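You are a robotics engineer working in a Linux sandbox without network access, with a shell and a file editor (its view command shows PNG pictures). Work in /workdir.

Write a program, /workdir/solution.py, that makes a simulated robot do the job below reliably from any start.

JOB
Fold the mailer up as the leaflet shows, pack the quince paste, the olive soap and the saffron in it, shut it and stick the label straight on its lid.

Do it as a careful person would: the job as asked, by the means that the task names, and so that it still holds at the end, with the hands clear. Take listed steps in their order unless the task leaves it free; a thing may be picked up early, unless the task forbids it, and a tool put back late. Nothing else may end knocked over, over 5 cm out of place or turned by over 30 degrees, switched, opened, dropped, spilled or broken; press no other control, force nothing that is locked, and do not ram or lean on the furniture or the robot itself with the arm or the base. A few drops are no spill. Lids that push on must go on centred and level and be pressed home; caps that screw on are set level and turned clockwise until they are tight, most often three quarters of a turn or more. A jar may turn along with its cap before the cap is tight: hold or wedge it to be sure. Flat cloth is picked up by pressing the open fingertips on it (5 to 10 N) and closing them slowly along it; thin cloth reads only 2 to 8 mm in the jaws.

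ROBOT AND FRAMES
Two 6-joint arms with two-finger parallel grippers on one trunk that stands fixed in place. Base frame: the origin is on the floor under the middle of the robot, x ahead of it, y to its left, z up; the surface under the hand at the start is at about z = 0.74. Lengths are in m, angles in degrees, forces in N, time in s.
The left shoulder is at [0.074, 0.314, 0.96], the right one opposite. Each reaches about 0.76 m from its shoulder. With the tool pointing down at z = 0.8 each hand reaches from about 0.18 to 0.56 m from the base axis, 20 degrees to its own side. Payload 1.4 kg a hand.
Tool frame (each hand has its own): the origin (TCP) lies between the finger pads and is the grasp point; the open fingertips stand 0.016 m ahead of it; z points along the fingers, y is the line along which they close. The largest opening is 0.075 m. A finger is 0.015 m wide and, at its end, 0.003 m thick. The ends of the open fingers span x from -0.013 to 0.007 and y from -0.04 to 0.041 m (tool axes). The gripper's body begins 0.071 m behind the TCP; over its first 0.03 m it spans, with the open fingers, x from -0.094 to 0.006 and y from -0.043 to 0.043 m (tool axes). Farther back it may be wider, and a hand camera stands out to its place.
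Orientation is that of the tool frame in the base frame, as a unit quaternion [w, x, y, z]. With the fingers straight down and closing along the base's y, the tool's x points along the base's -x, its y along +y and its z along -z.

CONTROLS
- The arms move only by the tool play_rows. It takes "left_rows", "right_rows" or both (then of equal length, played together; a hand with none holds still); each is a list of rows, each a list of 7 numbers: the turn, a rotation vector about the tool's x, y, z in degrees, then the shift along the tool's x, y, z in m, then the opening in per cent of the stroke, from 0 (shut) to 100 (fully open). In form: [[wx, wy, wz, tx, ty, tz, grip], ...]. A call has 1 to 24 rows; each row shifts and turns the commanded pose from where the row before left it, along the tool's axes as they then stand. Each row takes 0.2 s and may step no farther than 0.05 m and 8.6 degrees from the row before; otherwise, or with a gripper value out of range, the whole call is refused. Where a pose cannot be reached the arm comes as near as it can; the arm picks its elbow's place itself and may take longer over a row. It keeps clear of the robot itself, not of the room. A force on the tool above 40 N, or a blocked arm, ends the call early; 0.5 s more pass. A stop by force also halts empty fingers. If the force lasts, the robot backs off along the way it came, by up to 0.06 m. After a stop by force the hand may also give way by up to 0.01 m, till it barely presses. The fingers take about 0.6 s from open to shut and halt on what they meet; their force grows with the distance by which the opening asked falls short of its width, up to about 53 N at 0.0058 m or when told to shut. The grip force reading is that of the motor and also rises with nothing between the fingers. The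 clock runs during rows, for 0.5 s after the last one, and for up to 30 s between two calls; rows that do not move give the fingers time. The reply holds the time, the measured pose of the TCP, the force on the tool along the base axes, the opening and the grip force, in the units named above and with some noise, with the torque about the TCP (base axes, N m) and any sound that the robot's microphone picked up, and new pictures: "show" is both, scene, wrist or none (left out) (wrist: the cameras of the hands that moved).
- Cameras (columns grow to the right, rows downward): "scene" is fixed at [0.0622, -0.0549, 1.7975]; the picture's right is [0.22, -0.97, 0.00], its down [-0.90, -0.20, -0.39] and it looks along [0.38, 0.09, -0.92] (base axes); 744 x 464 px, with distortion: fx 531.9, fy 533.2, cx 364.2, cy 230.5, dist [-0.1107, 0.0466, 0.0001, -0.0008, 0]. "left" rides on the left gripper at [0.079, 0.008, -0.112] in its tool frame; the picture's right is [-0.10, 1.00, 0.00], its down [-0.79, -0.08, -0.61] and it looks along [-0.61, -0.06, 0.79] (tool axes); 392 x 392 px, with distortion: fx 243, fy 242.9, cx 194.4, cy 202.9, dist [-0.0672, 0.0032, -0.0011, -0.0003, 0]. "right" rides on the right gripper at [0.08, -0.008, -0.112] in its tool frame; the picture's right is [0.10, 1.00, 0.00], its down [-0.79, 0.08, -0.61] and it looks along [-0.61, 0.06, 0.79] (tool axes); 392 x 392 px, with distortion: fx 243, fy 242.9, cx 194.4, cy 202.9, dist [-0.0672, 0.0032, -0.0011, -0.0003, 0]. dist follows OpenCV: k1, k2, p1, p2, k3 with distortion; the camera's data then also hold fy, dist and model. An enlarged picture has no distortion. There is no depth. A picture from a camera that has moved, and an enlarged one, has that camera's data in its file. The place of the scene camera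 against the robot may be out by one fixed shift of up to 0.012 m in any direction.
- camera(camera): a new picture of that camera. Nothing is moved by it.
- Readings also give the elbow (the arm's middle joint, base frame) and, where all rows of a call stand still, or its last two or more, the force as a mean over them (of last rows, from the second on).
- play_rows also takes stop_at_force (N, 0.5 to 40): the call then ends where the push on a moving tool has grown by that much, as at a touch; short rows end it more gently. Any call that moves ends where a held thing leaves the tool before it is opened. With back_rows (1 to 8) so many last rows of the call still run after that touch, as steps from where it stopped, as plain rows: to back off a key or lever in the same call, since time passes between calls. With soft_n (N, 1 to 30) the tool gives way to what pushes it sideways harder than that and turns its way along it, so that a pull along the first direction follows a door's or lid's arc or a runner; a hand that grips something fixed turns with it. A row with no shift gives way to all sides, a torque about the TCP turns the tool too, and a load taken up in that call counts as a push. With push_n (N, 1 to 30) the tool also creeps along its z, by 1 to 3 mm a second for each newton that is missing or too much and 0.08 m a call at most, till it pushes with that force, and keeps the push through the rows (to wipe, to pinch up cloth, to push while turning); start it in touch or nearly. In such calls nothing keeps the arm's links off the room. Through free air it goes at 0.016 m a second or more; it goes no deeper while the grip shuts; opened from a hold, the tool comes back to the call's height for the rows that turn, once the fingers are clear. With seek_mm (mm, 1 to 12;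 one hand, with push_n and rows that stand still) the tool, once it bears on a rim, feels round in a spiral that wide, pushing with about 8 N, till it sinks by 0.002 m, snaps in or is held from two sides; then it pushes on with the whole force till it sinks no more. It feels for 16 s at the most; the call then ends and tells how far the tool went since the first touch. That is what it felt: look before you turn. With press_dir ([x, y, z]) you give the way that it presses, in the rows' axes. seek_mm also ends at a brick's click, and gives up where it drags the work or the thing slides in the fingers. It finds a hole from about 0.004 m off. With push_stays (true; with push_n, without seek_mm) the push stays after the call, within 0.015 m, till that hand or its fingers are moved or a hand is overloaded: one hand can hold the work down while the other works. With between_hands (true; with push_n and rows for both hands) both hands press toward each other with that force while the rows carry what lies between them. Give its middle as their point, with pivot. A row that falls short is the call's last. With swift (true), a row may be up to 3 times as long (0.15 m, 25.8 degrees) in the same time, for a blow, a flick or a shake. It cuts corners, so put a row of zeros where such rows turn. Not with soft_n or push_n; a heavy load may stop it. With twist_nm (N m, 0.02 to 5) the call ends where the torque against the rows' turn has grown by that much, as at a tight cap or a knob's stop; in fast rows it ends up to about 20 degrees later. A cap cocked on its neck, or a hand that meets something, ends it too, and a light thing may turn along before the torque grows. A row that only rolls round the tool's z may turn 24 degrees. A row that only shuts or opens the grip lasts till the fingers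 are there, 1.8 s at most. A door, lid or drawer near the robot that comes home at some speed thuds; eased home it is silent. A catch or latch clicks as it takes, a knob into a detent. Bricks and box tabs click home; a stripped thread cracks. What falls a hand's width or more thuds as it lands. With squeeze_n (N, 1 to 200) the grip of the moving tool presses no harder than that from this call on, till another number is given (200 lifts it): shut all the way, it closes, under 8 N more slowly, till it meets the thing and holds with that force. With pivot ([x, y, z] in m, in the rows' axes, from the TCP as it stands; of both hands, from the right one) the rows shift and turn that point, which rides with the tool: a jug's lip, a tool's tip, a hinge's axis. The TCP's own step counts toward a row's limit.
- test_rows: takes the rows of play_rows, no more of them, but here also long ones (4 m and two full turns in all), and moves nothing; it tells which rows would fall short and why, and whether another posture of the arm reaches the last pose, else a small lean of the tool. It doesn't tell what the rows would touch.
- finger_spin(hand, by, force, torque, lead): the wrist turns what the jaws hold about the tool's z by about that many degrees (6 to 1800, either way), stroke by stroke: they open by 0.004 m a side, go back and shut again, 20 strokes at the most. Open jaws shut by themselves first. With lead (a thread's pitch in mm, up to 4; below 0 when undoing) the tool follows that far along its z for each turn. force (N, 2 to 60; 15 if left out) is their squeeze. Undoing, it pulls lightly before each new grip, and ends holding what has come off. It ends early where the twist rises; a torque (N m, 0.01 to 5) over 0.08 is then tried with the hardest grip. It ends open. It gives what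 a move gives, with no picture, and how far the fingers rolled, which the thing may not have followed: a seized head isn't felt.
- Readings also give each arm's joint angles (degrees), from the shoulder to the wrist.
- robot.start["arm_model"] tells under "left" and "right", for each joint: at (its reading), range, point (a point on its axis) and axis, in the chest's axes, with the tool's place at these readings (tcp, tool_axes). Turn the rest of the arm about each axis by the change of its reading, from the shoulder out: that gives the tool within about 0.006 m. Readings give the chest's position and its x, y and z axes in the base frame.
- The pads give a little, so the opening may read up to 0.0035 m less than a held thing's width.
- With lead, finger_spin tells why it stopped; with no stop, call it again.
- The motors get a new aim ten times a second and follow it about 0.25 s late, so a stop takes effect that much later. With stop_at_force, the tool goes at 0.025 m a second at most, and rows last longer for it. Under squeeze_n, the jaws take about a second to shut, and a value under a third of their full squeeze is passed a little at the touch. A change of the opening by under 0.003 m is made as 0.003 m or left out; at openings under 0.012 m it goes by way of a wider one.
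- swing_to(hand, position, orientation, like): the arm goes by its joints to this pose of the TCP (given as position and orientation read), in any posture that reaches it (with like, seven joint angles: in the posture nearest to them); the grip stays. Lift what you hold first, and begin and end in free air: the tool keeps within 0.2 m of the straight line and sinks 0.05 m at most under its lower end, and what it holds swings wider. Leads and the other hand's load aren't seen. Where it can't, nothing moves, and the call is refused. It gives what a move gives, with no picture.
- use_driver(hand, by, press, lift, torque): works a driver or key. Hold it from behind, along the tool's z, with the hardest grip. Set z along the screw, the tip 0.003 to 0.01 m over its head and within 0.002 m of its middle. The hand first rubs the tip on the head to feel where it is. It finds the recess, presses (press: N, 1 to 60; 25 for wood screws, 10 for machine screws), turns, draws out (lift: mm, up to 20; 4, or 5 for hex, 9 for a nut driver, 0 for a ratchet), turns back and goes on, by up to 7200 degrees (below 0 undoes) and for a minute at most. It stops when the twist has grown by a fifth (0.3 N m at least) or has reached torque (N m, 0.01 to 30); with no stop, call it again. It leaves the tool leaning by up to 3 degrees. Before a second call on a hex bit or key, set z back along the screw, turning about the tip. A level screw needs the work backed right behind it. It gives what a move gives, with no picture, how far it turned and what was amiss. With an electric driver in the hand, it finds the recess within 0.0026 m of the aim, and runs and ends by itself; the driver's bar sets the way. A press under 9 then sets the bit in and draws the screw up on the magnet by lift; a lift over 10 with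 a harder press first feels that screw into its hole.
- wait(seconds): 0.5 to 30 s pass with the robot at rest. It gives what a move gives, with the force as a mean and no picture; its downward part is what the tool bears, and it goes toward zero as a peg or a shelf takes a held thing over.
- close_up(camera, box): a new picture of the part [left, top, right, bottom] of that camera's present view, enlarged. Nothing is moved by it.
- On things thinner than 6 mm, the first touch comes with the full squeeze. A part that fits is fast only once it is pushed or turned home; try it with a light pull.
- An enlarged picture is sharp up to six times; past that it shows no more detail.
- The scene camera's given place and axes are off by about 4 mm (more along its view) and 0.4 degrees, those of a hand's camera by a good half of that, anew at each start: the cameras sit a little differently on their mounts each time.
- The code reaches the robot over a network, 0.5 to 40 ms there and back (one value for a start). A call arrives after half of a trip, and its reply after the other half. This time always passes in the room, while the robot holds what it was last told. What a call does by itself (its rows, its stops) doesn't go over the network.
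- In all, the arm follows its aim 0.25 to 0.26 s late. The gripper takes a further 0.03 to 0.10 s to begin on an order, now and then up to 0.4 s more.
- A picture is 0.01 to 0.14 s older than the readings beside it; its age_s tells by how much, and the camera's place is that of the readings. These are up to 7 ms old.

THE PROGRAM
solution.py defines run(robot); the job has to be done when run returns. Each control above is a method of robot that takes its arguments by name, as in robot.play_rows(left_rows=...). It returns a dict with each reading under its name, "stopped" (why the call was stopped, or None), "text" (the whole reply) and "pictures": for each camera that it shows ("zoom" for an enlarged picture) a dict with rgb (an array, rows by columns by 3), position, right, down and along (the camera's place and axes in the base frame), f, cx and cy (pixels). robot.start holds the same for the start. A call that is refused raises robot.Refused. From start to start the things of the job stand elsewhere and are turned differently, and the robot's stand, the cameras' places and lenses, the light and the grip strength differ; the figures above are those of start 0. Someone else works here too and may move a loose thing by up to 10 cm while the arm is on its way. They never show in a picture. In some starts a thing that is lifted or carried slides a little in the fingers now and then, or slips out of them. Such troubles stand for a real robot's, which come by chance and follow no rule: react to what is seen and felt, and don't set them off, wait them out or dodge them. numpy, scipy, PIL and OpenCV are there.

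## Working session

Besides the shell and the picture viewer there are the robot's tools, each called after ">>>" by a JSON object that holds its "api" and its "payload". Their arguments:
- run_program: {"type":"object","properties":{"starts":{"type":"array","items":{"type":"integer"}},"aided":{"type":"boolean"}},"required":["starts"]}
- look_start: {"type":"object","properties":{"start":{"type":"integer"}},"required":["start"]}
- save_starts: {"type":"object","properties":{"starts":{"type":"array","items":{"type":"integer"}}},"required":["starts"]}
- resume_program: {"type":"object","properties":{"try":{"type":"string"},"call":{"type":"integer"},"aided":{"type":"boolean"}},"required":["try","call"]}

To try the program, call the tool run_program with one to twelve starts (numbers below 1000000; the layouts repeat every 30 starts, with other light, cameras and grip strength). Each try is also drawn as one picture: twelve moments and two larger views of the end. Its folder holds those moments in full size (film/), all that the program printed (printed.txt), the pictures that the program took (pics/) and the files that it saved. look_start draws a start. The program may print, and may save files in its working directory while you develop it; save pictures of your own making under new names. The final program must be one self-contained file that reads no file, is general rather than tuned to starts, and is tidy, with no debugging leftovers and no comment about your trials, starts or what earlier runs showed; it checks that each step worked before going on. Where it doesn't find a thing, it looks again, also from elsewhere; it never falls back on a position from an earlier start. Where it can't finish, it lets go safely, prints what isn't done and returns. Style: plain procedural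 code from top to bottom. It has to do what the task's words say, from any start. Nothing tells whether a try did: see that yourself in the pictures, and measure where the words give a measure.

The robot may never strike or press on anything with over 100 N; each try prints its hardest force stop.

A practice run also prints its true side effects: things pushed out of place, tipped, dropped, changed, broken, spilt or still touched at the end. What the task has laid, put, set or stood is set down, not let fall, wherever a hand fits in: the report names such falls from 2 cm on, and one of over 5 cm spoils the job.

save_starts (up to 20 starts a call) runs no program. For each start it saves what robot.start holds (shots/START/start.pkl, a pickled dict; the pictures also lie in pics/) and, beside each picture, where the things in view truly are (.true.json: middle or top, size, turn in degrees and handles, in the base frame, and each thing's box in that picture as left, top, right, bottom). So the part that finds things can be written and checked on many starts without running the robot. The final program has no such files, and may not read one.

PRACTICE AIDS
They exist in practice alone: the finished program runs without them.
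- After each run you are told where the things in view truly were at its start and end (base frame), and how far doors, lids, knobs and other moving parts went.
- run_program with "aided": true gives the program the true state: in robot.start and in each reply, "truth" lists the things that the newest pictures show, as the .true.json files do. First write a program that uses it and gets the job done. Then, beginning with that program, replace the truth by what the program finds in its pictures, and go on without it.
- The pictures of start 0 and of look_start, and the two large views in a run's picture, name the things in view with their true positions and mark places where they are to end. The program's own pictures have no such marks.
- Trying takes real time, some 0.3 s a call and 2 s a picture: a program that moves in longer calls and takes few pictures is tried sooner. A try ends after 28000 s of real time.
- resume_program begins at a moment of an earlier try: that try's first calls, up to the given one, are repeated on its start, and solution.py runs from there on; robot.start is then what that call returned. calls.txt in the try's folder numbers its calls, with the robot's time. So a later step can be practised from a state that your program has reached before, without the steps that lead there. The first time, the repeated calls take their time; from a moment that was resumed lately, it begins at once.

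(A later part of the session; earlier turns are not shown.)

```bash
cd /workdir && ls && ls dev && wc -l dev/*.py && cat dev/base.py dev/model.py dev/motion.py
```

```text
dev
pics
runs
shots
solution.py
start0
__pycache__
base.py
dry.py
exp.py
feeders.npy
last.py
model.py
motion.py
ops.py
ops_old.py
plan.py
tools.py
view.py
vision.py
  109 dev/base.py
   29 dev/dry.py
   16 dev/exp.py
    7 dev/last.py
   56 dev/model.py
  278 dev/motion.py
  251 dev/ops.py
   99 dev/ops_old.py
   61 dev/plan.py
   20 dev/tools.py
   96 dev/view.py
  249 dev/vision.py
 1271 total
import numpy as np
import cv2
from scipy.spatial.transform import Rotation, Slerp

TABLE = 0.74
HANDS = ("left", "right")
UP = np.array([0.0, 0.0, 1.0])
S = {}


def unit(v):
    v = np.asarray(v, float)
    return v / np.linalg.norm(v)


def rot(axis, deg):
    return Rotation.from_rotvec(unit(axis) * np.radians(deg)).as_matrix()


def rotvec(R):
    return np.degrees(Rotation.from_matrix(R).as_rotvec())


def frame(R, p):
    T = np.eye(4)
    T[:3, :3] = R
    T[:3, 3] = p
    return T


def apply(T, pts):
    return np.asarray(pts, float) @ T[:3, :3].T + T[:3, 3]


def read_pose(reply, hand):
    w, x, y, z = reply[hand + "_orientation"]
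    return frame(Rotation.from_quat([x, y, z, w]).as_matrix(), reply[hand + "_position"])


def project(pic, pts):
    d = np.asarray(pts, float) - pic["position"]
    z = np.maximum(d @ pic["along"], 1e-3)
    x, y = d @ pic["right"] / z, d @ pic["down"] / z
    if "dist" in pic:
        k1, k2, p1, p2, k3 = pic["dist"]
        r2 = np.minimum(x * x + y * y, 2.5)
        k = 1 + r2 * (k1 + r2 * (k2 + r2 * k3))
        x, y = (x * k + 2 * p1 * x * y + p2 * (r2 + 2 * x * x), y * k + p1 * (r2 + 2 * y * y) + 2 * p2 * x * y)
    return np.stack([pic["cx"] + pic["f"] * x, pic["cy"] + pic.get("fy", pic["f"]) * y], -1)


def rays(pic, px):
    px = np.asarray(px, float).reshape(-1, 2)
    K = np.array([[pic["f"], 0, pic["cx"]], [0, pic.get("fy", pic["f"]), pic["cy"]], [0, 0, 1]])
    n = cv2.undistortPoints(px[:, None], K, np.asarray(pic.get("dist", np.zeros(5)), float))[:, 0]
    return n[:, :1] * pic["right"] + n[:, 1:] * pic["down"] + pic["along"]


def on_plane(pic, px, z):
    d = rays(pic, px)
    return pic["position"] + d * ((z - pic["position"][2]) / d[:, 2:])


JOINTS = [0, 1, 3, 4, 5, 6]


def arm_setup(start):
    S["arm"] = {}
    for hand in HANDS:
        m = start["arm_model"][hand]
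        chest = np.array(start["chest position"])
        S["arm"][hand] = dict(
            at=np.array(m["at"])[JOINTS], range=np.array(m["range"])[JOINTS],
            point=np.array(m["point"])[JOINTS] + chest, axis=np.array([unit(m["axis"][j]) for j in JOINTS]),
            tool=frame(Rotation.from_matrix(np.array(m["tool_axes"]).T).as_matrix(), np.array(m["tcp"]) + chest))


def chain(hand, q):
    """Tool pose, joint points and joint axes at the joint angles q."""
    m = S["arm"][hand]
    turns = Rotation.from_rotvec(m["axis"] * np.radians(q - m["at"])[:, None]).as_matrix()
    T, points, axes = np.eye(4), [], []
    for R, p, a in zip(turns, m["point"], m["axis"]):
        points.append(T[:3, :3] @ p + T[:3, 3])
        axes.append(T[:3, :3] @ a)
        T = T @ frame(R, p - R @ p)
    return T @ m["tool"], np.array(points), np.array(axes)


def solve_joints(hand, T, q, steps=30):
    """Joint angles near q for the pose T, and how far they miss it (m)."""
    lo, hi = S["arm"][hand]["range"].T
    q = np.array(q, float)
    for _ in range(steps):
        now, points, axes = chain(hand, q)
        e = np.r_[T[:3, 3] - now[:3, 3], 0.15 * np.radians(rotvec(T[:3, :3] @ now[:3, :3].T))]
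        if np.linalg.norm(e) < 1e-4:
            break
        J = np.vstack([np.cross(axes, now[:3, 3] - points).T, 0.15 * axes.T])
        dq = np.degrees(J.T @ np.linalg.solve(J @ J.T + 1e-4 * np.eye(6), e))
        q = np.clip(q + dq * min(1, 25 / np.abs(dq).max()), lo, hi)
    return q, np.linalg.norm(e)


def tool_axes(point, side):
    """Tool axes with the fingers along `point` and the camera's side towards `side`."""
    z = unit(point)
    x = unit(np.asarray(side, float) - z * (z @ side))
    return np.column_stack([x, np.cross(z, x), z])
from base import *

CARD = 0.003


def mailer_panels():
    """name: (parent, point on the crease, crease axis, outline in the flat blank's frame)."""
    def both(half):
        return half + [(-x, y) for x, y in half[::-1]]
    panels = {
        "base": (None, None, None, both([(.0932, -.054), (.0932, .054)])),
        "front": ("base", (0, -.054), (-1, 0), both([(.004, -.1085), (.009, -.1122), (.0107, -.1183), (.09, -.1183), (.09, -.054)])),
        "back": ("base", (0, .054), (1, 0), both([(.09, .054), (.09, .119)])),
        "lid": ("back", (0, .119), (1, 0), both([(.0824, .119), (.0824, .2237)])),
        "tuck": ("lid", (0, .2237), (1, 0), both([(.0772, .2237), (.0772, .2605), (.074, .2716), (.0658, .2795), (.0547, .2826)])),
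    }
    ear = [(.09, .0575), (.135, .0575), (.139, .0614), (.139, .1013), (.1144, .1155), (.09, .117)]
    wing = [(.0824, .1215), (.0946, .1234), (.107, .13), (.119, .141), (.129, .153), (.1377, .1657), (.1377, .1973), (.0824, .2167)]
    for s, side in ((1, "R"), (-1, "L")):
        for name, parent, x, outline in (
                ("fear", "front", .0897, [(x, -y) for x, y in ear[::-1]]), ("bear", "back", .0897, ear), ("wing", "lid", .082, wing),
                ("outer", "base", .0932, [(.0932, -.054), (.0985, -.0555), (.158, -.0555), (.158, .0555), (.0985, .0555), (.0932, .054)]),
                ("top", "outer" + side, .1582, [(.158, -.0515), (.1652, -.0512), (.1652, .0512), (.158, .0515)]),
                ("inner", "top" + side, .1652, [(.1652, -.0512), (.227, -.048), (.227, .048), (.1652, .0512)])):
            panels[name + side] = (parent, (s * x, 0), (0, -s), [(s * x, y) for x, y in outline[::s]])
    return panels


PANELS = mailer_panels()


def panel_frames(M, angles):
    """Where each panel's flat-blank frame lies when the creases stand at these angles."""
    out = {"base": M}
    for name, (parent, point, axis, _) in PANELS.items():
        if parent:
            R, p = rot([*axis, 0], angles.get(name, 0.0)), np.array([*point, 0.0])
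            out[name] = out[parent] @ frame(R, p - R @ p)
    return out


def flat_outline(step=0.005):
    """Points on the cut edge of the flat blank, with their outward normals."""
    polys = [np.array(p[3]) for p in PANELS.values()]
    slots = [np.array([(.084, .017), (.084, .04), (.0887, .04), (.0887, .017)])[::sx * sy] * (sx, sy) for sx in (1, -1) for sy in (1, -1)]
    pts, normals = [], []
    for poly in polys:
        for a, b in zip(poly, np.roll(poly, -1, 0)):
            n = max(1, round(np.linalg.norm(b - a) / step))
            out = unit([b[1] - a[1], a[0] - b[0]])
            for t in (np.arange(n) + 0.5) / n:
                p = a + t * (b - a)
                if all(cv2.pointPolygonTest(q.astype(np.float32), tuple(p + d * out), False) < 0 for q in polys for d in (0.001, 0.005)):
                    pts.append([*p, CARD / 2])
                    normals.append([*out, 0])
    return np.array(pts), np.array(normals)
from model import *
import pickle, os

TIP = frame(np.eye(3), [0.0, 0.0, 0.016])
SINK = np.array([0.0, 0.0, -0.0015])
LAG = np.array([0.25, 1.0, 0.55, 0.6, 0.5, 0.45])
STIFF = np.radians([80.0, 80.0, 80.0, 10.0, 10.0, 10.0])
FLEX = np.array([0.05, 0.05, 0.06, 0.45, 0.9, 0.5])
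SAG = np.array([0.0, 0.14, 0.08, 0.0, 0.0, 0.0])


def begin(robot):
    S["robot"], S["reply"] = robot, robot.start
    arm_setup(robot.start)
    S["cmd"] = {h: read_pose(robot.start, h) for h in HANDS}
    S["errors"] = {"scene": np.eye(4), "left": np.zeros(15), "right": np.zeros(15)}
    S["push"] = {h: np.zeros(3) for h in HANDS}
    S["contact"] = {h: np.zeros(3) for h in HANDS}
    S["aim"] = {h: joints(h) for h in HANDS}
    S["way"] = {h: np.zeros(6) for h in HANDS}
    S["sent"] = {h: read_joints(h) for h in HANDS}
    S["grip"] = {h: 100.0 for h in HANDS}
    S["scene"] = {k: v for k, v in robot.start["pictures"]["scene"].items()}
    S["n"] = 0


def checkpoint():
    if S.get("dry"):
        return
    pickle.dump({k: v for k, v in S.items() if k not in ("robot", "shots")}, open(f"S{S['n']}.pkl", "wb"))
    print("checkpoint", S["n"])


def restore(robot, run, n):
    S.update(pickle.load(open(f"/workdir/runs/{run}/S{n}.pkl", "rb")))
    S["robot"] = robot


LOG = []


def call(name, **kw):
    if S.get("dry"):
        return {**S["reply"], "pictures": {"zoom": None, "left": None, "right": None}}
    r = getattr(S["robot"], name)(**kw)
    S["n"] += 1
    if "left_position" in r:
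        S["reply"] = r
    if r.get("stopped"):
        print("call", S["n"], "stopped:", r["stopped"])
    if "truth" in r:
        S["truth"] = r["truth"]
    if "left_position" in r:
        LOG.append(dict(n=S["n"], q={h: joints(h) for h in HANDS}, aim=dict(S["aim"]), gap={h: r[h + "_opening"] for h in HANDS}, truth=S.get("truth"), M=S.get("M"), gauge=S.get("gauge")))
    for k in r:
        if k == "text":
            for line in r[k].splitlines():
                if any(w in line.lower() for w in ("sound", "heard", "click", "thud", "crack", "microph")): print("call", S["n"], "HEARD", line[:120])
    return r


def read_joints(hand):
    return np.array(S["reply"][hand + "_joint angles"])[JOINTS]


def torques(hand, q, push=np.zeros(3), weight=0.0):
    """Joint torques from the arm's weight and from what the fingertips push against."""
    T, points, axes = chain(hand, q)
    masses = np.array([0, 1.3, 1.0, 0.4, 0.4, 0.7])
    centres = np.array([points[0], points[1:3].mean(0), points[2:4].mean(0), points[3], points[4], apply(T, [-0.03, 0, -0.1])])
    moments = np.cumsum((masses[:, None] * centres)[::-1], 0)[::-1] - np.cumsum(masses[::-1])[::-1, None] * points
    return (axes * (np.cross(moments, -9.8 * weight * UP) - np.cross(apply(T @ TIP, S["contact"][hand]) - points, push))).sum(1)


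def joints(hand):
    q = read_joints(hand)
    return q + S["errors"][hand][:6] + FLEX * torques(hand, q, S["push"][hand], 1.0)


def tip_at(hand, q):
    return frame(np.eye(3), S["errors"][hand][6:9] + SINK) @ chain(hand, q)[0] @ TIP


def pose(hand):
    return tip_at(hand, joints(hand))


def aimed(hand):
    return tip_at(hand, S["aim"][hand])


def tip_joints(hand, T, like):
    return solve_joints(hand, frame(np.eye(3), -S["errors"][hand][6:9] - SINK) @ T @ np.linalg.inv(TIP), like, 60)


def between(a, b, n):
    w = Rotation.from_matrix(a[:3, :3].T @ b[:3, :3]).as_rotvec()
    return [frame(a[:3, :3] @ Rotation.from_rotvec(w * t).as_matrix(), a[:3, 3] + t * (b[:3, 3] - a[:3, 3]))
            for t in np.arange(1, n + 1) / n]


def steps_between(a, b, step, turn):
    return int(np.ceil(max(np.linalg.norm(b[:3, 3] - a[:3, 3]) / step, np.linalg.norm(rotvec(a[:3, :3].T @ b[:3, :3])) / turn, 1e-6)))


def by_joints(hand, q1, step=0.03, turn=6.5):
    q0, n = S["aim"][hand], 1
    while True:
        path = [q0 + (q1 - q0) * t for t in np.arange(n + 1) / n]
        poses = [tip_at(hand, q) for q in path]
        if all(steps_between(a, b, step, turn) == 1 for a, b in zip(poses, poses[1:])):
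            return path[1:]
        n += 1


def best_joints(h, T):
    out = []
    for roll in (0, -80, 80):
        out.append(tip_joints(h, T, np.array([30, 40, 85, 30, 90, roll])))
        if out[-1][1] < 1e-3:
            break
    return min(out, key=lambda o: o[1])


SHORT = {"front wall": "front", "back wall": "back", "lid": "lid", "tuck flap": "tuck"}
for s_, n_ in (("L", "left"), ("R", "right")):
    for a_, b_ in (("front ear", "fear"), ("back ear", "bear"), ("lid wing", "wing"), ("outer wall", "outer"), ("wall top", "top"), ("inner wall", "inner")):
        SHORT[n_ + " " + a_] = b_ + s_


def true_state():
    ang, M = {}, None
    for t in S.get("truth", []):
        if "now" in t and t["name"][7:] in SHORT:
            ang[SHORT[t["name"][7:]]] = t["now"]
        if t["name"] == "mailer":
            M = t
    return M, ang


def report(tag, *hands):
    if S.get("dry"):
        return print("--", tag)
    r = S["reply"]
    s = f"{S['n']} {tag}"
    for h in hands:
        T, A = pose(h), aimed(h)
        Mi = np.linalg.inv(S.get("M", np.eye(4)))
        s += f" |{h[0]} p{np.round(apply(Mi, T[:3, 3]) * 1000).astype(int).tolist()} e{np.round(Mi[:3, :3] @ (T[:3, 3] - A[:3, 3]) * 1000).astype(int).tolist()} F{np.round(Mi[:3, :3] @ r[h + '_ft_force']).astype(int).tolist()}"
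    M, ang = true_state()
    if M: s += f" |M {[round(v * 1000) for v in M['centre']]} {M['yaw']:.0f} t{M['tilt']}"
    print(s, " ".join(f"{k}:{v:.0f}" for k, v in sorted(ang.items()) if abs(v) > 1.5))


def look(camera):
    return call("camera", camera=camera)["pictures"][camera]


def zoom(centre, size):
    pic = S["scene"]
    u, v = project(pic, centre)
    h = size / 2 * pic["f"] / ((np.asarray(centre) - pic["position"]) @ pic["along"])
    return call("close_up", camera="scene", box=[float(x) for x in (max(u - 1.6 * h, 0), max(v - h, 0), min(u + 1.6 * h, 744), min(v + h, 464))])["pictures"]["zoom"]


def at(p, point, side):
    """Tip pose in the mailer's frame (z = 0 is the card's mid-plane)."""
    return S["M"] @ frame(tool_axes(point, side), p)


def sync():
    m, _ = true_state()
    if m: S["M"] = S["gauge"] @ frame(rot(UP, m["yaw"]), [m["centre"][0], m["centre"][1], 0.7415])
    S.setdefault("ang", {}).update(_)


def finger(T, y=0.0, x=0.0):
    """Tip pose that puts the point (x, y) of the fingers' end at T."""
    return T @ frame(np.eye(3), [-x, -y, 0])


def about(T, point, axis, deg):
    R = rot(S['M'][:3, :3] @ axis, deg)
    p = apply(S['M'], point)
    return frame(R, p - R @ p) @ T


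def track(hand, way, step=0.008, turn=5.0):
    """Joint path through (tip pose, force in the mailer's frame) pairs."""
    q, T, f0, g0, path = S["aim"][hand], aimed(hand), S["push"][hand], S["grip"][hand], []
    for w in way:
        goal, f, *gap = w if isinstance(w, tuple) else (w, np.zeros(3))
        g = gap[0] / 0.00075 if gap else g0
        f = S["M"][:3, :3] @ np.asarray(f, float)
        n = max(steps_between(T, goal, step, turn), int(np.ceil(np.linalg.norm(f - f0) / 7)))
        for i, P in enumerate(between(T, goal, n)):
            q, miss = tip_joints(hand, P, q)
            if miss > 1e-3 or q[2] < 22:
                raise ValueError(("UNREACHABLE", hand, round(miss, 4), q.round()))
            push = f0 + (f - f0) * (i + 1) / n
            give = np.linalg.norm((chain(hand, q - torques(hand, q, push) / STIFF)[0] - chain(hand, q)[0])[:3, 3])
            path.append((q, push * min(1, S.get("cap", 0.09) / (give + 1e-9)), *([g0 + (g - g0) * (i + 1) / n] if gap else [])))
        T, f0, g0 = goal, f, g
    return path


def drive(paths, grip=None, hold=0, **kw):
    for h, g in (grip or {}).items():
        paths.setdefault(h, [(S["aim"][h], S["push"][h])])
        S["grip"][h] = float(np.clip(g, 0, 100))
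    n = max(len(p) for p in paths.values()) + hold
    if S.get("dry"):
        return S["dry"](paths, n)
    for i in range(0, n, 24):
        rows = {}
        for h, p in paths.items():
            rows[h + "_rows"] = []
            for k in range(i, min(i + 24, n)):
                q, f, *g = p[min(k, len(p) - 1)]
                S["grip"][h] = g[0] if g else S["grip"][h]
                sent = q - S["errors"][h][:6] - FLEX * torques(h, q, f, 1.0) - torques(h, q, f) / STIFF
                S["way"][h] = np.clip(S["way"][h] + (sent - S["sent"][h]) / 0.15, -1, 1)
                T = chain(h, sent - SAG + LAG * S["way"][h])[0]
                d = np.linalg.inv(S["cmd"][h]) @ T
                w, t = rotvec(d[:3, :3]), d[:3, 3]
                w, t = w * min(1, 8.5 / (np.linalg.norm(w) + 1e-9)), t * min(1, 0.049 / (np.linalg.norm(t) + 1e-9))
                rows[h + "_rows"].append([*map(float, w), *map(float, t), float(S["grip"][h])])
                S["cmd"][h] = S["cmd"][h] @ frame(Rotation.from_rotvec(np.radians(w)).as_matrix(), t)
                S["aim"][h], S["push"][h], S["sent"][h] = q, f, sent
        r = call("play_rows", **rows, **kw)
        if r["stopped"] or "out of reach" in r["text"]:
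            if not r["stopped"]: print("SHORT", S["n"], [v for k, v in r.items() if "out of reach" in k])
            if S.get("strict", True): raise ValueError("stopped")
            for h in paths:
                S["cmd"][h], S["push"][h], S["sent"][h] = read_pose(r, h), np.zeros(3), read_joints(h)
                S["aim"][h] = joints(h)
            break
    return r


def go(left=None, right=None, step=0.008, turn=5.0, **kw):
    return drive({h: track(h, w if isinstance(w, list) else [w], step, turn) for h, w in (("left", left), ("right", right)) if w is not None}, **kw)


def fly(left=None, right=None, **kw):
    """Joint-space moves through the given tip poses."""
    paths = {}
    for h, way in (("left", left), ("right", right)):
        if way is None:
            continue
        keep, paths[h] = S["aim"][h], []
        for T in way if isinstance(way, list) else [way]:
            q, miss = best_joints(h, T)
            if miss > 1e-3: raise ValueError(("UNREACHABLE fly", h, miss, q.round()))
            paths[h] += [(p, np.zeros(3)) for p in by_joints(h, q, 0.04, 7.5)]
            S["aim"][h] = q
        S["aim"][h] = keep
    return drive(paths, **kw)


def shifted(T, d):
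    return frame(np.eye(3), S["M"][:3, :3] @ d) @ T


def back_off(T, d):
    return T @ frame(np.eye(3), [0, 0, -d])


def dump():
    pickle.dump(S.get("shots", []), open("shots.pkl", "wb"))
    pickle.dump(LOG, open("log.pkl", "wb"))


def resync(hand):
    """Makes the robot's commanded pose the one on record again."""
    T = S["cmd"][hand]
    x, y, z, w = Rotation.from_matrix(T[:3, :3]).as_quat()
    call("swing_to", hand=hand, position=T[:3, 3].tolist(), orientation=[w, x, y, z], like=S["reply"][hand + "_joint angles"])
```

```bash
cd /workdir && cat dev/ops.py && cat dev/exp.py dev/last.py
```

```text
from motion import *
I4=np.eye(4)
SIGN={'left':-1,'right':1}
OTHER={'left':'right','right':'left'}
def subtree(name):
    return [name]+[k for c,p in PANELS.items() if p[0]==name for k in subtree(c)]
def expect(name=None,**goal):
    """dry runs: which panels move in the next call"""
    S['ang'].update(S.get('goal',{})); S['goal']=goal; S['moving']=subtree(name) if name else ()
def on(panel,ang,pt): return apply(panel_frames(I4,{**S['ang'],**ang})[panel],pt)
def normal(panel,ang): return panel_frames(I4,{**S['ang'],**ang})[panel][:3,2]
def look_at(p=(0,0,0.03),size=0.3):
    if not S.get('dry'): zoom(apply(S['M'],p),size); sync()
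def home(hand): return frame(tool_axes([0.15,SIGN[hand]*0.3,-1],[-1,0,0]),[0.32,-SIGN[hand]*0.30+0.06,0.93])
def lying(x, y, yaw): return frame(rot(UP, yaw), [x, y, TABLE + CARD / 2])
def yaw_of(T): return np.degrees(np.arctan2(T[1, 0], T[0, 0]))
def raised(T,z): return frame(np.eye(3),z*UP)@T

def lowest(R): return np.array([0.006 if R[2,0]<0 else -0.008,-0.003*np.sign(R[2,1]),0])
def drag(goal,force=8):
    M0=S['M']; turn=(yaw_of(goal)-yaw_of(M0)+180)%360-180
    places=[M0]+between(M0,goal,8); way={}; down={}
    for h in HANDS:
        spot=M0[:3,:3].T@rot(UP,-turn/2+12)@[0,-0.095*SIGN[h],0.0015]
        pts=np.array([apply(M,spot) for M in places]); out=pts[:,:2]-[0.06,-0.3*SIGN[h]]
        lean=max(0.1,3*(np.linalg.norm(out,axis=1).max()-0.44))
        R=tool_axes(lean*np.r_[unit(out.mean(0)),0]+[0,0.1*SIGN[h],-1],[-1,0,0])
        T=[frame(R,p-R@lowest(R)) for p in pts]; down[h]=T[0]
        way[h]=[(b,M0[:3,:3].T@(0.55*force*unit(b[:3,3]-a[:3,3]+1e-9))-force*UP) for a,b in zip(T,T[1:])]
    fly(**{h:raised(down[h],0.04) for h in HANDS},grip={h:0 for h in HANDS})
    go(**{h:[down[h],(down[h],[0,0,-force])] for h in HANDS}); report('drag down',*HANDS)
    go(**way,step=0.012,hold=2); report('dragged',*HANDS)
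    go(**{h:[aimed(h),raised(aimed(h),0.04)] for h in HANDS},step=0.02); S['M']=goal

def press(hand,p,P,side,force=20,via=(0,-0.02,0.06)):
    T=at([*p,0.0015],P,side); R=tool_axes(P,side)
    low=[0.006 if R[2,0]<0 else -0.008,-0.003*np.sign(R[2,1])]
    T=finger(T,x=low[0],y=low[1])
    fly(**{hand:shifted(T,via)},grip={hand:0})
    go(**{hand:[shifted(T,[0,0,0.01]),T,(shifted(T,[0,0,-0.001]),[0,0,-force])]},step=0.015); report('press',hand)
def unpress(hand,via=(0,-0.02,0.07)):
    T=aimed(hand)
    go(**{hand:[T,shifted(T,[0,0,0.012]),shifted(T,via)]},step=0.025)

def touch(T,force):
    return [raised(T,0.005),raised(T,0.001),raised(T,-0.002),(raised(T,-0.002),-UP),(raised(T,-0.002),-force*UP)]
def fingertip(hand): return apply(np.linalg.inv(S['M'])@pose(hand),S['contact'][hand])
def lift(hand,angles,edge,side,lean=14,inward=14,load=4,gap=0.03,slant=0.0):
    first,last=list(angles)[0],list(angles)[-1]; other=OTHER[hand]
    _,point,axis,_=PANELS[first]
    a=np.array([*axis,0.]); u=np.cross(UP,a); E=np.array([*edge,0.]); p=E-u*(u@(E-[*point,0]))
    R=tool_axes(-u*np.tan(np.radians(lean))-UP+slant*np.abs(a),side); near=np.sign(R[:,1]@u)*(gap/2); low=lowest(R)[0] if slant else -0.001
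    T=lambda q: finger(S['M']@frame(R,q),x=low,y=near)
    S['contact'][hand]=np.array([low,near,0])
    H,F=aimed(other),S['M'][:3,:3].T@S['push'][other]
    fly(**{hand:T(E+0.008*u+0.04*UP)},grip={hand:gap/0.00075})
    for attempt in range(3):
        go(**{hand:touch(T(E+0.008*u),3)})
        B=T(E-0.0015*UP); go(**{hand:[(B,-3*UP-2*u),(B,-5*UP-inward/2*u),(B,-5*UP-inward*u)]+[(B,f*UP-inward*u) for f in (-5,-3.5,-2,-1,0)],other:[(H,F),(H,F),(H,F+0.2*inward*u),(H,F+0.4*inward*u)]},step=0.004); report(first+' edge',hand)
        def arc(k):
            q=on(last,{n:k*v for n,v in angles.items()},E); r=unit(q-p)
            return T(q-0.0015*UP),load*np.interp(k,[0,0.1,0.5],[0,0.5,1])*np.cross(a,r)-inward*(1 if attempt==0 else np.interp(k,[0.3,1],[0.8,0.4]))*r
        expect(first,**angles)
        go(**{hand:[arc(b) for b in np.linspace(0,1,21)[1:]]},hold=4); report(first+' up',hand)
        W=arc(1)[0]; held=S.get('dry') or u@(fingertip(hand)-on(last,angles,E))>-0.012
        expect(first,**{n:v*0.35 for n,v in angles.items()})
        go(**{hand:[W,shifted(W,0.012*u+0.004*UP),T(E+0.012*u+0.04*UP)],other:[(H,F)]},step=0.02); expect()
        if held: break
    S['contact'][hand]=np.zeros(3)
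    return held

def back_wall(top=150):
    X=0.02; a=np.array([1.,0,0]); C=np.array([X,0.054,0])
    def polar(rho,phi,F,inward=0,steep=0.55):
        r=rot(a,phi)@[0,1,0]; t=np.cross(a,r)
        return at(C+rho*r,[0.4,-0.75,-steep],[-1,0,0]),F*t-inward*r
    press('right',(-0.02,0.025),[0.4,0.55,-0.75],[-1,0,0],18)
    fly(left=shifted(polar(0.245,1.2,0)[0],[0,0,0.04]),grip={'left':0})
    go(left=[polar(0.24,1.5,0)[0],polar(0.22,1.6,0)[0]],step=0.008); report('under tuck','left')
    for keys,ang in ((((0.218,4,0.5,0.5),(0.216,12,1.2,1,0.4),(0.21,25,1.3,1,0.25),(0.2,42,1.3,1,0.15)),dict(back=26,lid=16,tuck=35)),
                     (((0.16,42,1.6,0.5,0.15),(0.12,40,2,0.5,0.15)),dict(back=28,lid=20,tuck=25)),
                     (((0.08,36,2.5,1,0.17),(0.054,31,3,1,0.22)),dict(back=34,lid=16,tuck=25)),
                     (((0.054,45,4,1,0.22),(0.054,60,4.5,1,0.3)),dict(back=65,lid=5,tuck=25)),
                     (((0.054,80,4.5,1,0.4),(0.054,95,4.5,1,0.5)),dict(back=100,lid=5))):
        expect('back',**ang); go(left=[polar(*k) for k in keys],step=0.01); report('back','left','right')
    expect('back',back=62); go(left=[polar(0.054,78,2,0,0.42),polar(0.054,50,0,0,0.33)],step=0.012); expect(); report('back','left','right')
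    unpress('right',(0,-0.03,0.02)); press('right',(-0.04,-0.03),[0.45,0.7,-0.63],[-1,0,0],14,(0,-0.005,0.02))
    expect('back',back=135); go(left=[polar(0.054,80,2.5,1,0.4),polar(0.054,100,4.5,1,0.55)]+[polar(0.055,b,4.5,1,0.8) for b in (115,125,132)],step=0.008); report('back','left','right')
    expect('back',back=149); H=aimed('right')
    go(left=[polar(0.057,138,8,1,0.8),polar(0.057,147,16,-2,0.9)],right=(H,[0,0,-6]),step=0.004,hold=3); report('back','left','right')
    for F in (20,24,28):
        go(left=polar(0.057,150,F,-3,0.9),hold=5); report('more','left','right')
        if not S.get('dry') and fingertip('left')[2]<0.027: break
    look_at(); call('wait',seconds=4); report('held','left')
    expect('back',back=87); go(left=[polar(0.055,b,f,0,0.7) for b,f in ((140,4),(125,2),(110,1),(95,0),(80,0),(70,0))],step=0.012); expect()
    go(left=back_off(aimed('left'),0.08),step=0.03)

def roll(hand,name,along,length,side,lean=0.0,angle=55,squeeze=12,inward=1,down=22,tilt=0.05,turn=4):
    _,point,axis,_=PANELS[name]
    a=np.array([*axis,0.]); u=np.cross(UP,a); e=np.abs(a); p=np.array([*point,0.])+along*e
    P=lean*e-UP-tilt*u
    R=tool_axes(P,side); low=lowest(R)[0] if lean else -0.001
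    T=lambda gap,z: finger(at(p+u*(gap/2-0.0005)+z*UP,P,side),x=low)
    wide=min(length+0.011,0.075); inner=-np.sign(R[:,1]@u)
    fly(**{hand:T(wide-0.007,0.03)},grip={hand:wide/0.00075})
    S['contact'][hand]=np.array([low,0,0])
    go(**{hand:touch(T(wide-0.007,0.002),12)}); report(name+' down',hand)
    B=T(length,0)
    S['contact'][hand]=np.array([low,inner*length/4,0])
    r=go(**{hand:[(B,-14*UP)]},grip={hand:0},squeeze_n=8,hold=2); g0=r[hand+'_opening']
    r=go(**{hand:[(B,-down*UP-inward*u)]},squeeze_n=squeeze,hold=2); g1=r[hand+'_opening']
    S['contact'][hand]=np.array([low,inner*(length/2+0.002),0])
    expect(name,**{name:angle})
    load=lambda b: np.interp(b,[20,45],[1,0.55])*(-down*UP-inward*u)
    go(**{hand:[(about(B,p-0.002*u,a,b),load(b)) for b in (0,3,6,9,12,14)]})
    r=go(**{hand:[(about(B,p-0.002*u,a,b),load(b)) for b in (14,14,17,20,23,26,30,*np.linspace(35,angle,4))]},squeeze_n=18,hold=3); report(name+' rolled',hand); print('  gap',g0,g1,r[hand+'_opening'],r[hand+'_grasp_force'])
    held=r[hand+'_opening']>length-0.009
    if not S.get('dry'): look_at(p,0.2); report('held')
    expect(name,**{name:20})
    go(**{hand:[about(T(length+0.008,0.003),p,a,angle)]},grip={hand:100},squeeze_n=200,hold=1); S['contact'][hand]=np.zeros(3)
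    fly(**{hand:about(T(length+0.008,0.05),p,a,angle/2)}); expect()
    return held

def pinch(hand,x=0.055,lean=0.6,wall=86):
    """Takes hold of the front wall."""
    s=SIGN[hand]; side=[s,0,0]
    def grasp(b):
        F=panel_frames(I4,{'front':b})['front']
        return F@frame(tool_axes([-s*lean,1,0],side),[s*x,-0.054-0.036,0])
    G=S['M']@grasp(S['ang']['front'])
    fly(**{hand:shifted(G,[0,-0.007,0.06])},grip={hand:45})
    go(**{hand:G},step=0.015); r=go(**{hand:G},grip={hand:0},squeeze_n=200,hold=1); print('  gap',r[hand+'_opening'])
    S['held']=(hand,grasp(S['ang']['front']),grasp(wall)); S['ang']['front']=wall
def move(goal,rise=0.01,down=8):
    hand,loose,firm=S['held']; M=S['M']
    way=[raised(P@loose,rise) for P in [M]+between(M,goal,8)]
    S['carrying']=True
    go(**{hand:[aimed(hand)]+way+[goal@loose,(goal@firm,-down*UP)]},step=0.015,turn=6,hold=1); S['M']=goal; S['carrying']=False; report('moved',hand)
def let_go():
    hand,loose,firm=S['held']
    go(**{hand:S['M']@firm}); go(**{hand:aimed(hand)},grip={hand:35},hold=1); go(**{hand:raised(aimed(hand),0.06)},step=0.025)

def front_wall(top=148):
    spot=(0.05,-0.108); side=[-1,0,0]; b0=S['ang']['front']; steep,flat=(0.1,0.57,-0.82),(0.1,0.75,-0.66)
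    way=sweep('front',spot,[(b0,0,steep),(b0+20,3.5,steep),(70,4.5,steep)],side,6); T=way[0][0]
    fly(right=shifted(T,[0,-0.015,0.05]),grip={'right':0})
    go(right=[shifted(T,[0,-0.014,0]),T],step=0.012); report('under front','right')
    expect('front',front=70); go(right=way); report('front','left','right')
    expect('front',front=133); go(right=sweep('front',spot,[(70,4.5,steep),(133,4.5,flat)],side)); report('front','left','right')
    expect('front',front=top); H=aimed('left')
    go(right=sweep('front',spot,[(133,4.5,flat),(140,9,flat),(top,18,flat)],side,4),left=(H,[0,0,-10]),hold=3); report('front','left','right')
    look_at(); call('wait',seconds=3); report('held','right')
    expect('front',front=87); go(right=sweep('front',spot,[(top,14,flat),(138,4,flat),(100,0,flat),(65,0,flat)],side,15),step=0.012); expect()
    go(right=back_off(aimed('right'),0.07),step=0.03)

FINGERS=np.array([(x,y,-d) for d in np.arange(0,0.07,0.002) for x in np.linspace(0.006,-0.008-0.67*d,5) for y in np.array([-1,1])*np.interp(d,[0,0.03,0.07],[0.003,0.007,0.022])])
def against(name,ang,spot,R):
    """Tip pose whose shut fingers just touch the panel's outer face at spot, and the face's inward normal."""
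    F=panel_frames(I4,{**S['ang'],**ang})[name]
    pts=FINGERS@(F[:3,:3].T@R).T+[*spot,0]; poly=np.float32(PANELS[name][3])
    depth=max(p[2] for p in pts if cv2.pointPolygonTest(poly,(p[0],p[1]),False)>=0)+CARD/2
    return S['M']@frame(R,apply(F,[*spot,-depth])),F[:3,2]
def sweep(name,spot,keys,side,step=8):
    """keys: (angle, force, pointing)"""
    rows=np.array([[a,f,*p] for a,f,p in keys],float); way=[]
    for a,b in zip(rows,rows[1:]):
        for k in np.linspace(a,b,int(abs(b[0]-a[0])/step)+2)[bool(way):]:
            T,n=against(name,{name:k[0]},spot,tool_axes(k[2:],side)); way.append((T,k[1]*n))
    return way
def standby(hand): return at([SIGN[hand]*0.24,-0.07,0.15],[-SIGN[hand]*0.4,0.15,-1],[0,-1,0])
def hold_base(hand,force=12,y=0.0):
    s=SIGN[hand]; press(hand,(s*0.045,y),[-s*0.55,0.2,-0.8],[0,-1,0],force)

def leaning(s,lx,ly,az):
    """Tool axes in the mailer's frame: the hand leans outward by lx and to the back by ly; az is the camera's bearing."""
    m=np.array([s,1,1])
    return tool_axes(-m*[np.tan(np.radians(lx)),np.tan(np.radians(ly)),1],m*(rot(UP,az)@[1,0,0]))
def swing(s,name,spot,keys,step=8):
    """keys: (angle, force, lx, ly, az)"""
    rows=np.array(keys,float); way=[]
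    for a,b in zip(rows,rows[1:]):
        for k in np.linspace(a,b,int(abs(b[0]-a[0])/step)+2)[bool(way):]:
            T,n=against(name,{name:k[0]},(s*spot[0],spot[1]),leaning(s,*k[2:])); way.append((T,k[1]*n))
    return way
def ear(hand,wall,top=155):
    s=SIGN[hand]; name=wall[0]+'ear'+hand[0].upper(); first=S['ang'].get(name,0)-18
    if wall=='back':
        spot=(0.131,0.072); P=(33,-40,265)
        keys=[(first,0,44,0,285),(first+18,0,44,0,285),(20,2,44,-10,285),(45,2.3,42,-28,270),(75,2.3,38,-40,255),(top,2.3,*P)]
    else:
        P=(34,-7,330); spot=(0.127,-0.087); keys=[(first,0,*P),(first+18,0,*P),(20,2,*P),(90,2.3,*P),(top-5,2.3,*P)]
    way=swing(s,name,spot,keys); T=way[0][0]
    fly(**{hand:shifted(back_off(T,0.04),[s*0.02,0,0.03])},grip={hand:0}); go(**{hand:T},step=0.02)
    n=len(way)//3
    for part,a in ((way[:n],30),(way[n:2*n],85),(way[2*n:],top)):
        expect(name,**{name:a}); go(**{hand:part},step=0.01); report(name,*HANDS)
    call('wait',seconds=2); look_at(); report('held',hand)
    expect(name,**{name:88}); go(**{hand:swing(s,name,spot,[keys[-1],(110,0.5,*P),(65,0,*P)],15)},step=0.015); expect()
    go(**{hand:back_off(aimed(hand),0.06)},step=0.03)

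def upright(hand):
    """Draws the lid forward by its wing, which stands the back wall up."""
    s=SIGN[hand]; name='wing'+hand[0].upper(); R=leaning(s,55,-15,290)
    way=[against(name,{'back':b,'lid':0},(s*0.127,0.178),R)[0] for b in (58,70,80,90,100)]
    fly(**{hand:shifted(way[0],[s*0.035,0,0.02])},grip={hand:0}); expect('back',back=92); go(**{hand:way},step=0.015,hold=1); report('upright',hand)
    expect('back',back=86); go(**{hand:[way[2],shifted(way[2],[s*0.035,0,0.02])]},step=0.012); expect(); report('left it',hand)
def follow():
    """Takes the mailer's place from the hand that holds it."""
    if S.get('dry'): return
    hand,loose,firm=S['held']; T=pose(hand); R=T[:3,:3]@firm[:3,:3].T; yaw=np.degrees(np.arctan2(R[1,0],R[0,0]))
    S['M']=lying(*(T[:3,3]-rot(UP,yaw)@firm[:3,3])[:2],yaw)
    m,_=true_state()
    if m: print('  follow err',(np.linalg.inv(S['gauge']@lying(*m['centre'][:2],m['yaw']))@S['M'])[:2,3]*1000,round(yaw-m['yaw'],1))
def side_wall(hand):
    s=SIGN[hand]; n=hand[0].upper(); holder,loose,firm=S['held']; M=S['M']; names=('outer'+n,'top'+n,'inner'+n)
    def tip(x,z,lean,F=(0,0),gap=0.0,Y=-0.008):
        R=leaning(s,lean,np.interp(lean,[15,45],[-26,-15]),np.interp(lean,[40,48],[270,290])); inner=-np.sign(R[0,1])*s
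        return finger(S['M']@frame(R,[s*x,Y,z]),y=inner*gap/2),np.array([s*F[0],0,F[1]]),gap
    def polar(cx,cz,rho,phi,lean,F,gap=0.0,back=0.0):
        c,d=np.cos(np.radians(phi)),np.sin(np.radians(phi))
        return tip(cx+rho*c,cz+rho*d,lean,(-F*d-back,F*c),gap)
    def rolled(phi,lean,back=4):
        rho=0.047; gap=(0.097-0.088-rho*np.cos(np.radians(phi)))/np.cos(np.radians(lean))
        return polar(0.088,0.067,rho,phi,lean,3,gap,back)
    fly(**{hand:tip(0.24,0.046,48,Y=-0.022)[0]},grip={hand:0})
    tilt=lambda b: (about(M@firm,[-s*0.093,0,0],[0,-s,0],b),-6*UP)
    go(**{holder:[tilt(b) for b in (0,5,10,16)]},step=0.015,hold=1); report('lifted',*HANDS)
    go(**{hand:tip(0.198,0.042,48,Y=-0.015)},step=0.015)
    expect(names[0],**dict(zip(names,(25,8,8)))); X=np.array([s,0,0])
    go(**{hand:[tip(0.194,0.046,48,(0,0.5)),tip(0.192,0.05,48,(0,1)),tip(0.19,0.053,48,(-0.5,1.2)),tip(0.187,0.055,48,(-0.5,1.2))],holder:[tilt(11),tilt(7),tilt(3),(M@firm,X-10*UP)]},step=0.003); report('under',*HANDS)
    follow(); H=S['M']@firm
    expect(names[0],**dict(zip(names,(85,10,10))))
    go(**{hand:[polar(0.093,0,0.108,p,l,1.6) for p,l in ((38,48),(50,48),(65,48),(80,46),(92,44))],holder:(H,1.5*X-10*UP)},step=0.01); report('side',*HANDS)
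    expect(names[0],**dict(zip(names,(90,30,17))))
    go(**{hand:[polar(0.09,0.067,0.045,p,44,2.5,g) for p,g in ((105,0.02),(110,0.04),(120,0.058))]+[rolled(135,44,2)],holder:(H,4*X-12*UP)},step=0.006); report('opened',*HANDS)
    for keys,ang in ((((148,40),(160,35)),(90,55,17)),(((172,30),(185,24)),(90,80,17)),(((198,19),(210,14)),(90,90,30)),(((222,9),(235,5,3)),(90,90,55))):
        expect(names[0],**dict(zip(names,ang))); go(**{hand:[rolled(*k) for k in keys]},step=0.005); report('rolling',*HANDS)
    look_at(); checkpoint()
    expect(names[0],**dict(zip(names,(90,90,90))))
    go(**{hand:[rolled(245,3,3),rolled(255,0,3)],holder:(H,-12*UP)},step=0.004); report('rolling',*HANDS)
    r=go(**{hand:tip(0.0895,0.024,0,(0,-2))[:2]},grip={hand:0},squeeze_n=25,hold=2); look_at(); report('squeezed',*HANDS); print('  gap',r[hand+'_opening'],r['text'][:200] if 'click' in r['text'] else '')
    go(**{hand:tip(0.0895,0.024,0)[0]},grip={hand:60},squeeze_n=200,hold=1); report('open',hand); go(**{hand:tip(0.0895,0.1,10)[0]},step=0.025); expect()
def walls():
    if S.get('dry'): S['ang'].update(front=24,tuck=25)
    back_wall(); unpress('right'); fly(left=at([-0.1,0.2,0.27],[0.5,-0.2,-.8],[-1,0,0]),right=home('right')); look_at(size=0.4); report('rest'); checkpoint()
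    if S.get('dry'): S['ang'].update(back=79,lid=0,tuck=21)
    fly(left=at([-0.1,-0.01,0.24],[0.5,0,-.8],[-1,0,0]))
    press('left',(-0.035,0.018),[0.4,0.08,-0.85],[-1,0,0],22)
    front_wall(); unpress('left',(0,-0.02,0.1)); fly(right=home('right')); look_at(); report('rest')
    if S.get('dry'): S['ang'].update(front=82)
    pinch('left',0.045,0.35); move(lying(0.42,0.15,-98)); let_go(); look_at(); report('rest'); pinch('left'); move(S['M'],0); checkpoint()
"""python3 dev/exp.py RUN N 'code': writes an experiment into solution.py; its prints go to log.txt."""
import sys,textwrap
run,n,code=sys.argv[1:4]
start=f"restore(robot,'{run}',{n})" if run!='-' else "begin(robot)"
open('/workdir/solution.py','w').write(f'''import sys,traceback
sys.path.insert(0,'/workdir/dev')
from ops import *
from vision import *
def run(robot):
    out=sys.stdout; sys.stdout=open('log.txt','w',buffering=1); np.set_printoptions(precision=1,suppress=True)
    {start}
    try:
{textwrap.indent(code,'        ')}
    except Exception: print(traceback.format_exc()[-700:])
    finally: dump(); sys.stdout=out
''')
"""python3 dev/last.py [i j k ...]: prints the last run's log and tiles those of its zoom pictures."""
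import sys,glob; sys.path.insert(0,'/workdir/dev')
from tools import *
d=sorted(glob.glob('/workdir/runs/*'))[-1]; print(d); print(open(d+'/log.txt').read())
f=sorted(glob.glob(d+'/pics/*.png')); print(len(f),'pics')
if sys.argv[1:]:
    f=[f[int(i)] for i in sys.argv[1:] if -len(f)<=int(i)<len(f)]; sheet(f,2,labels=[x[-12:] for x in f],scale=0.75)
```

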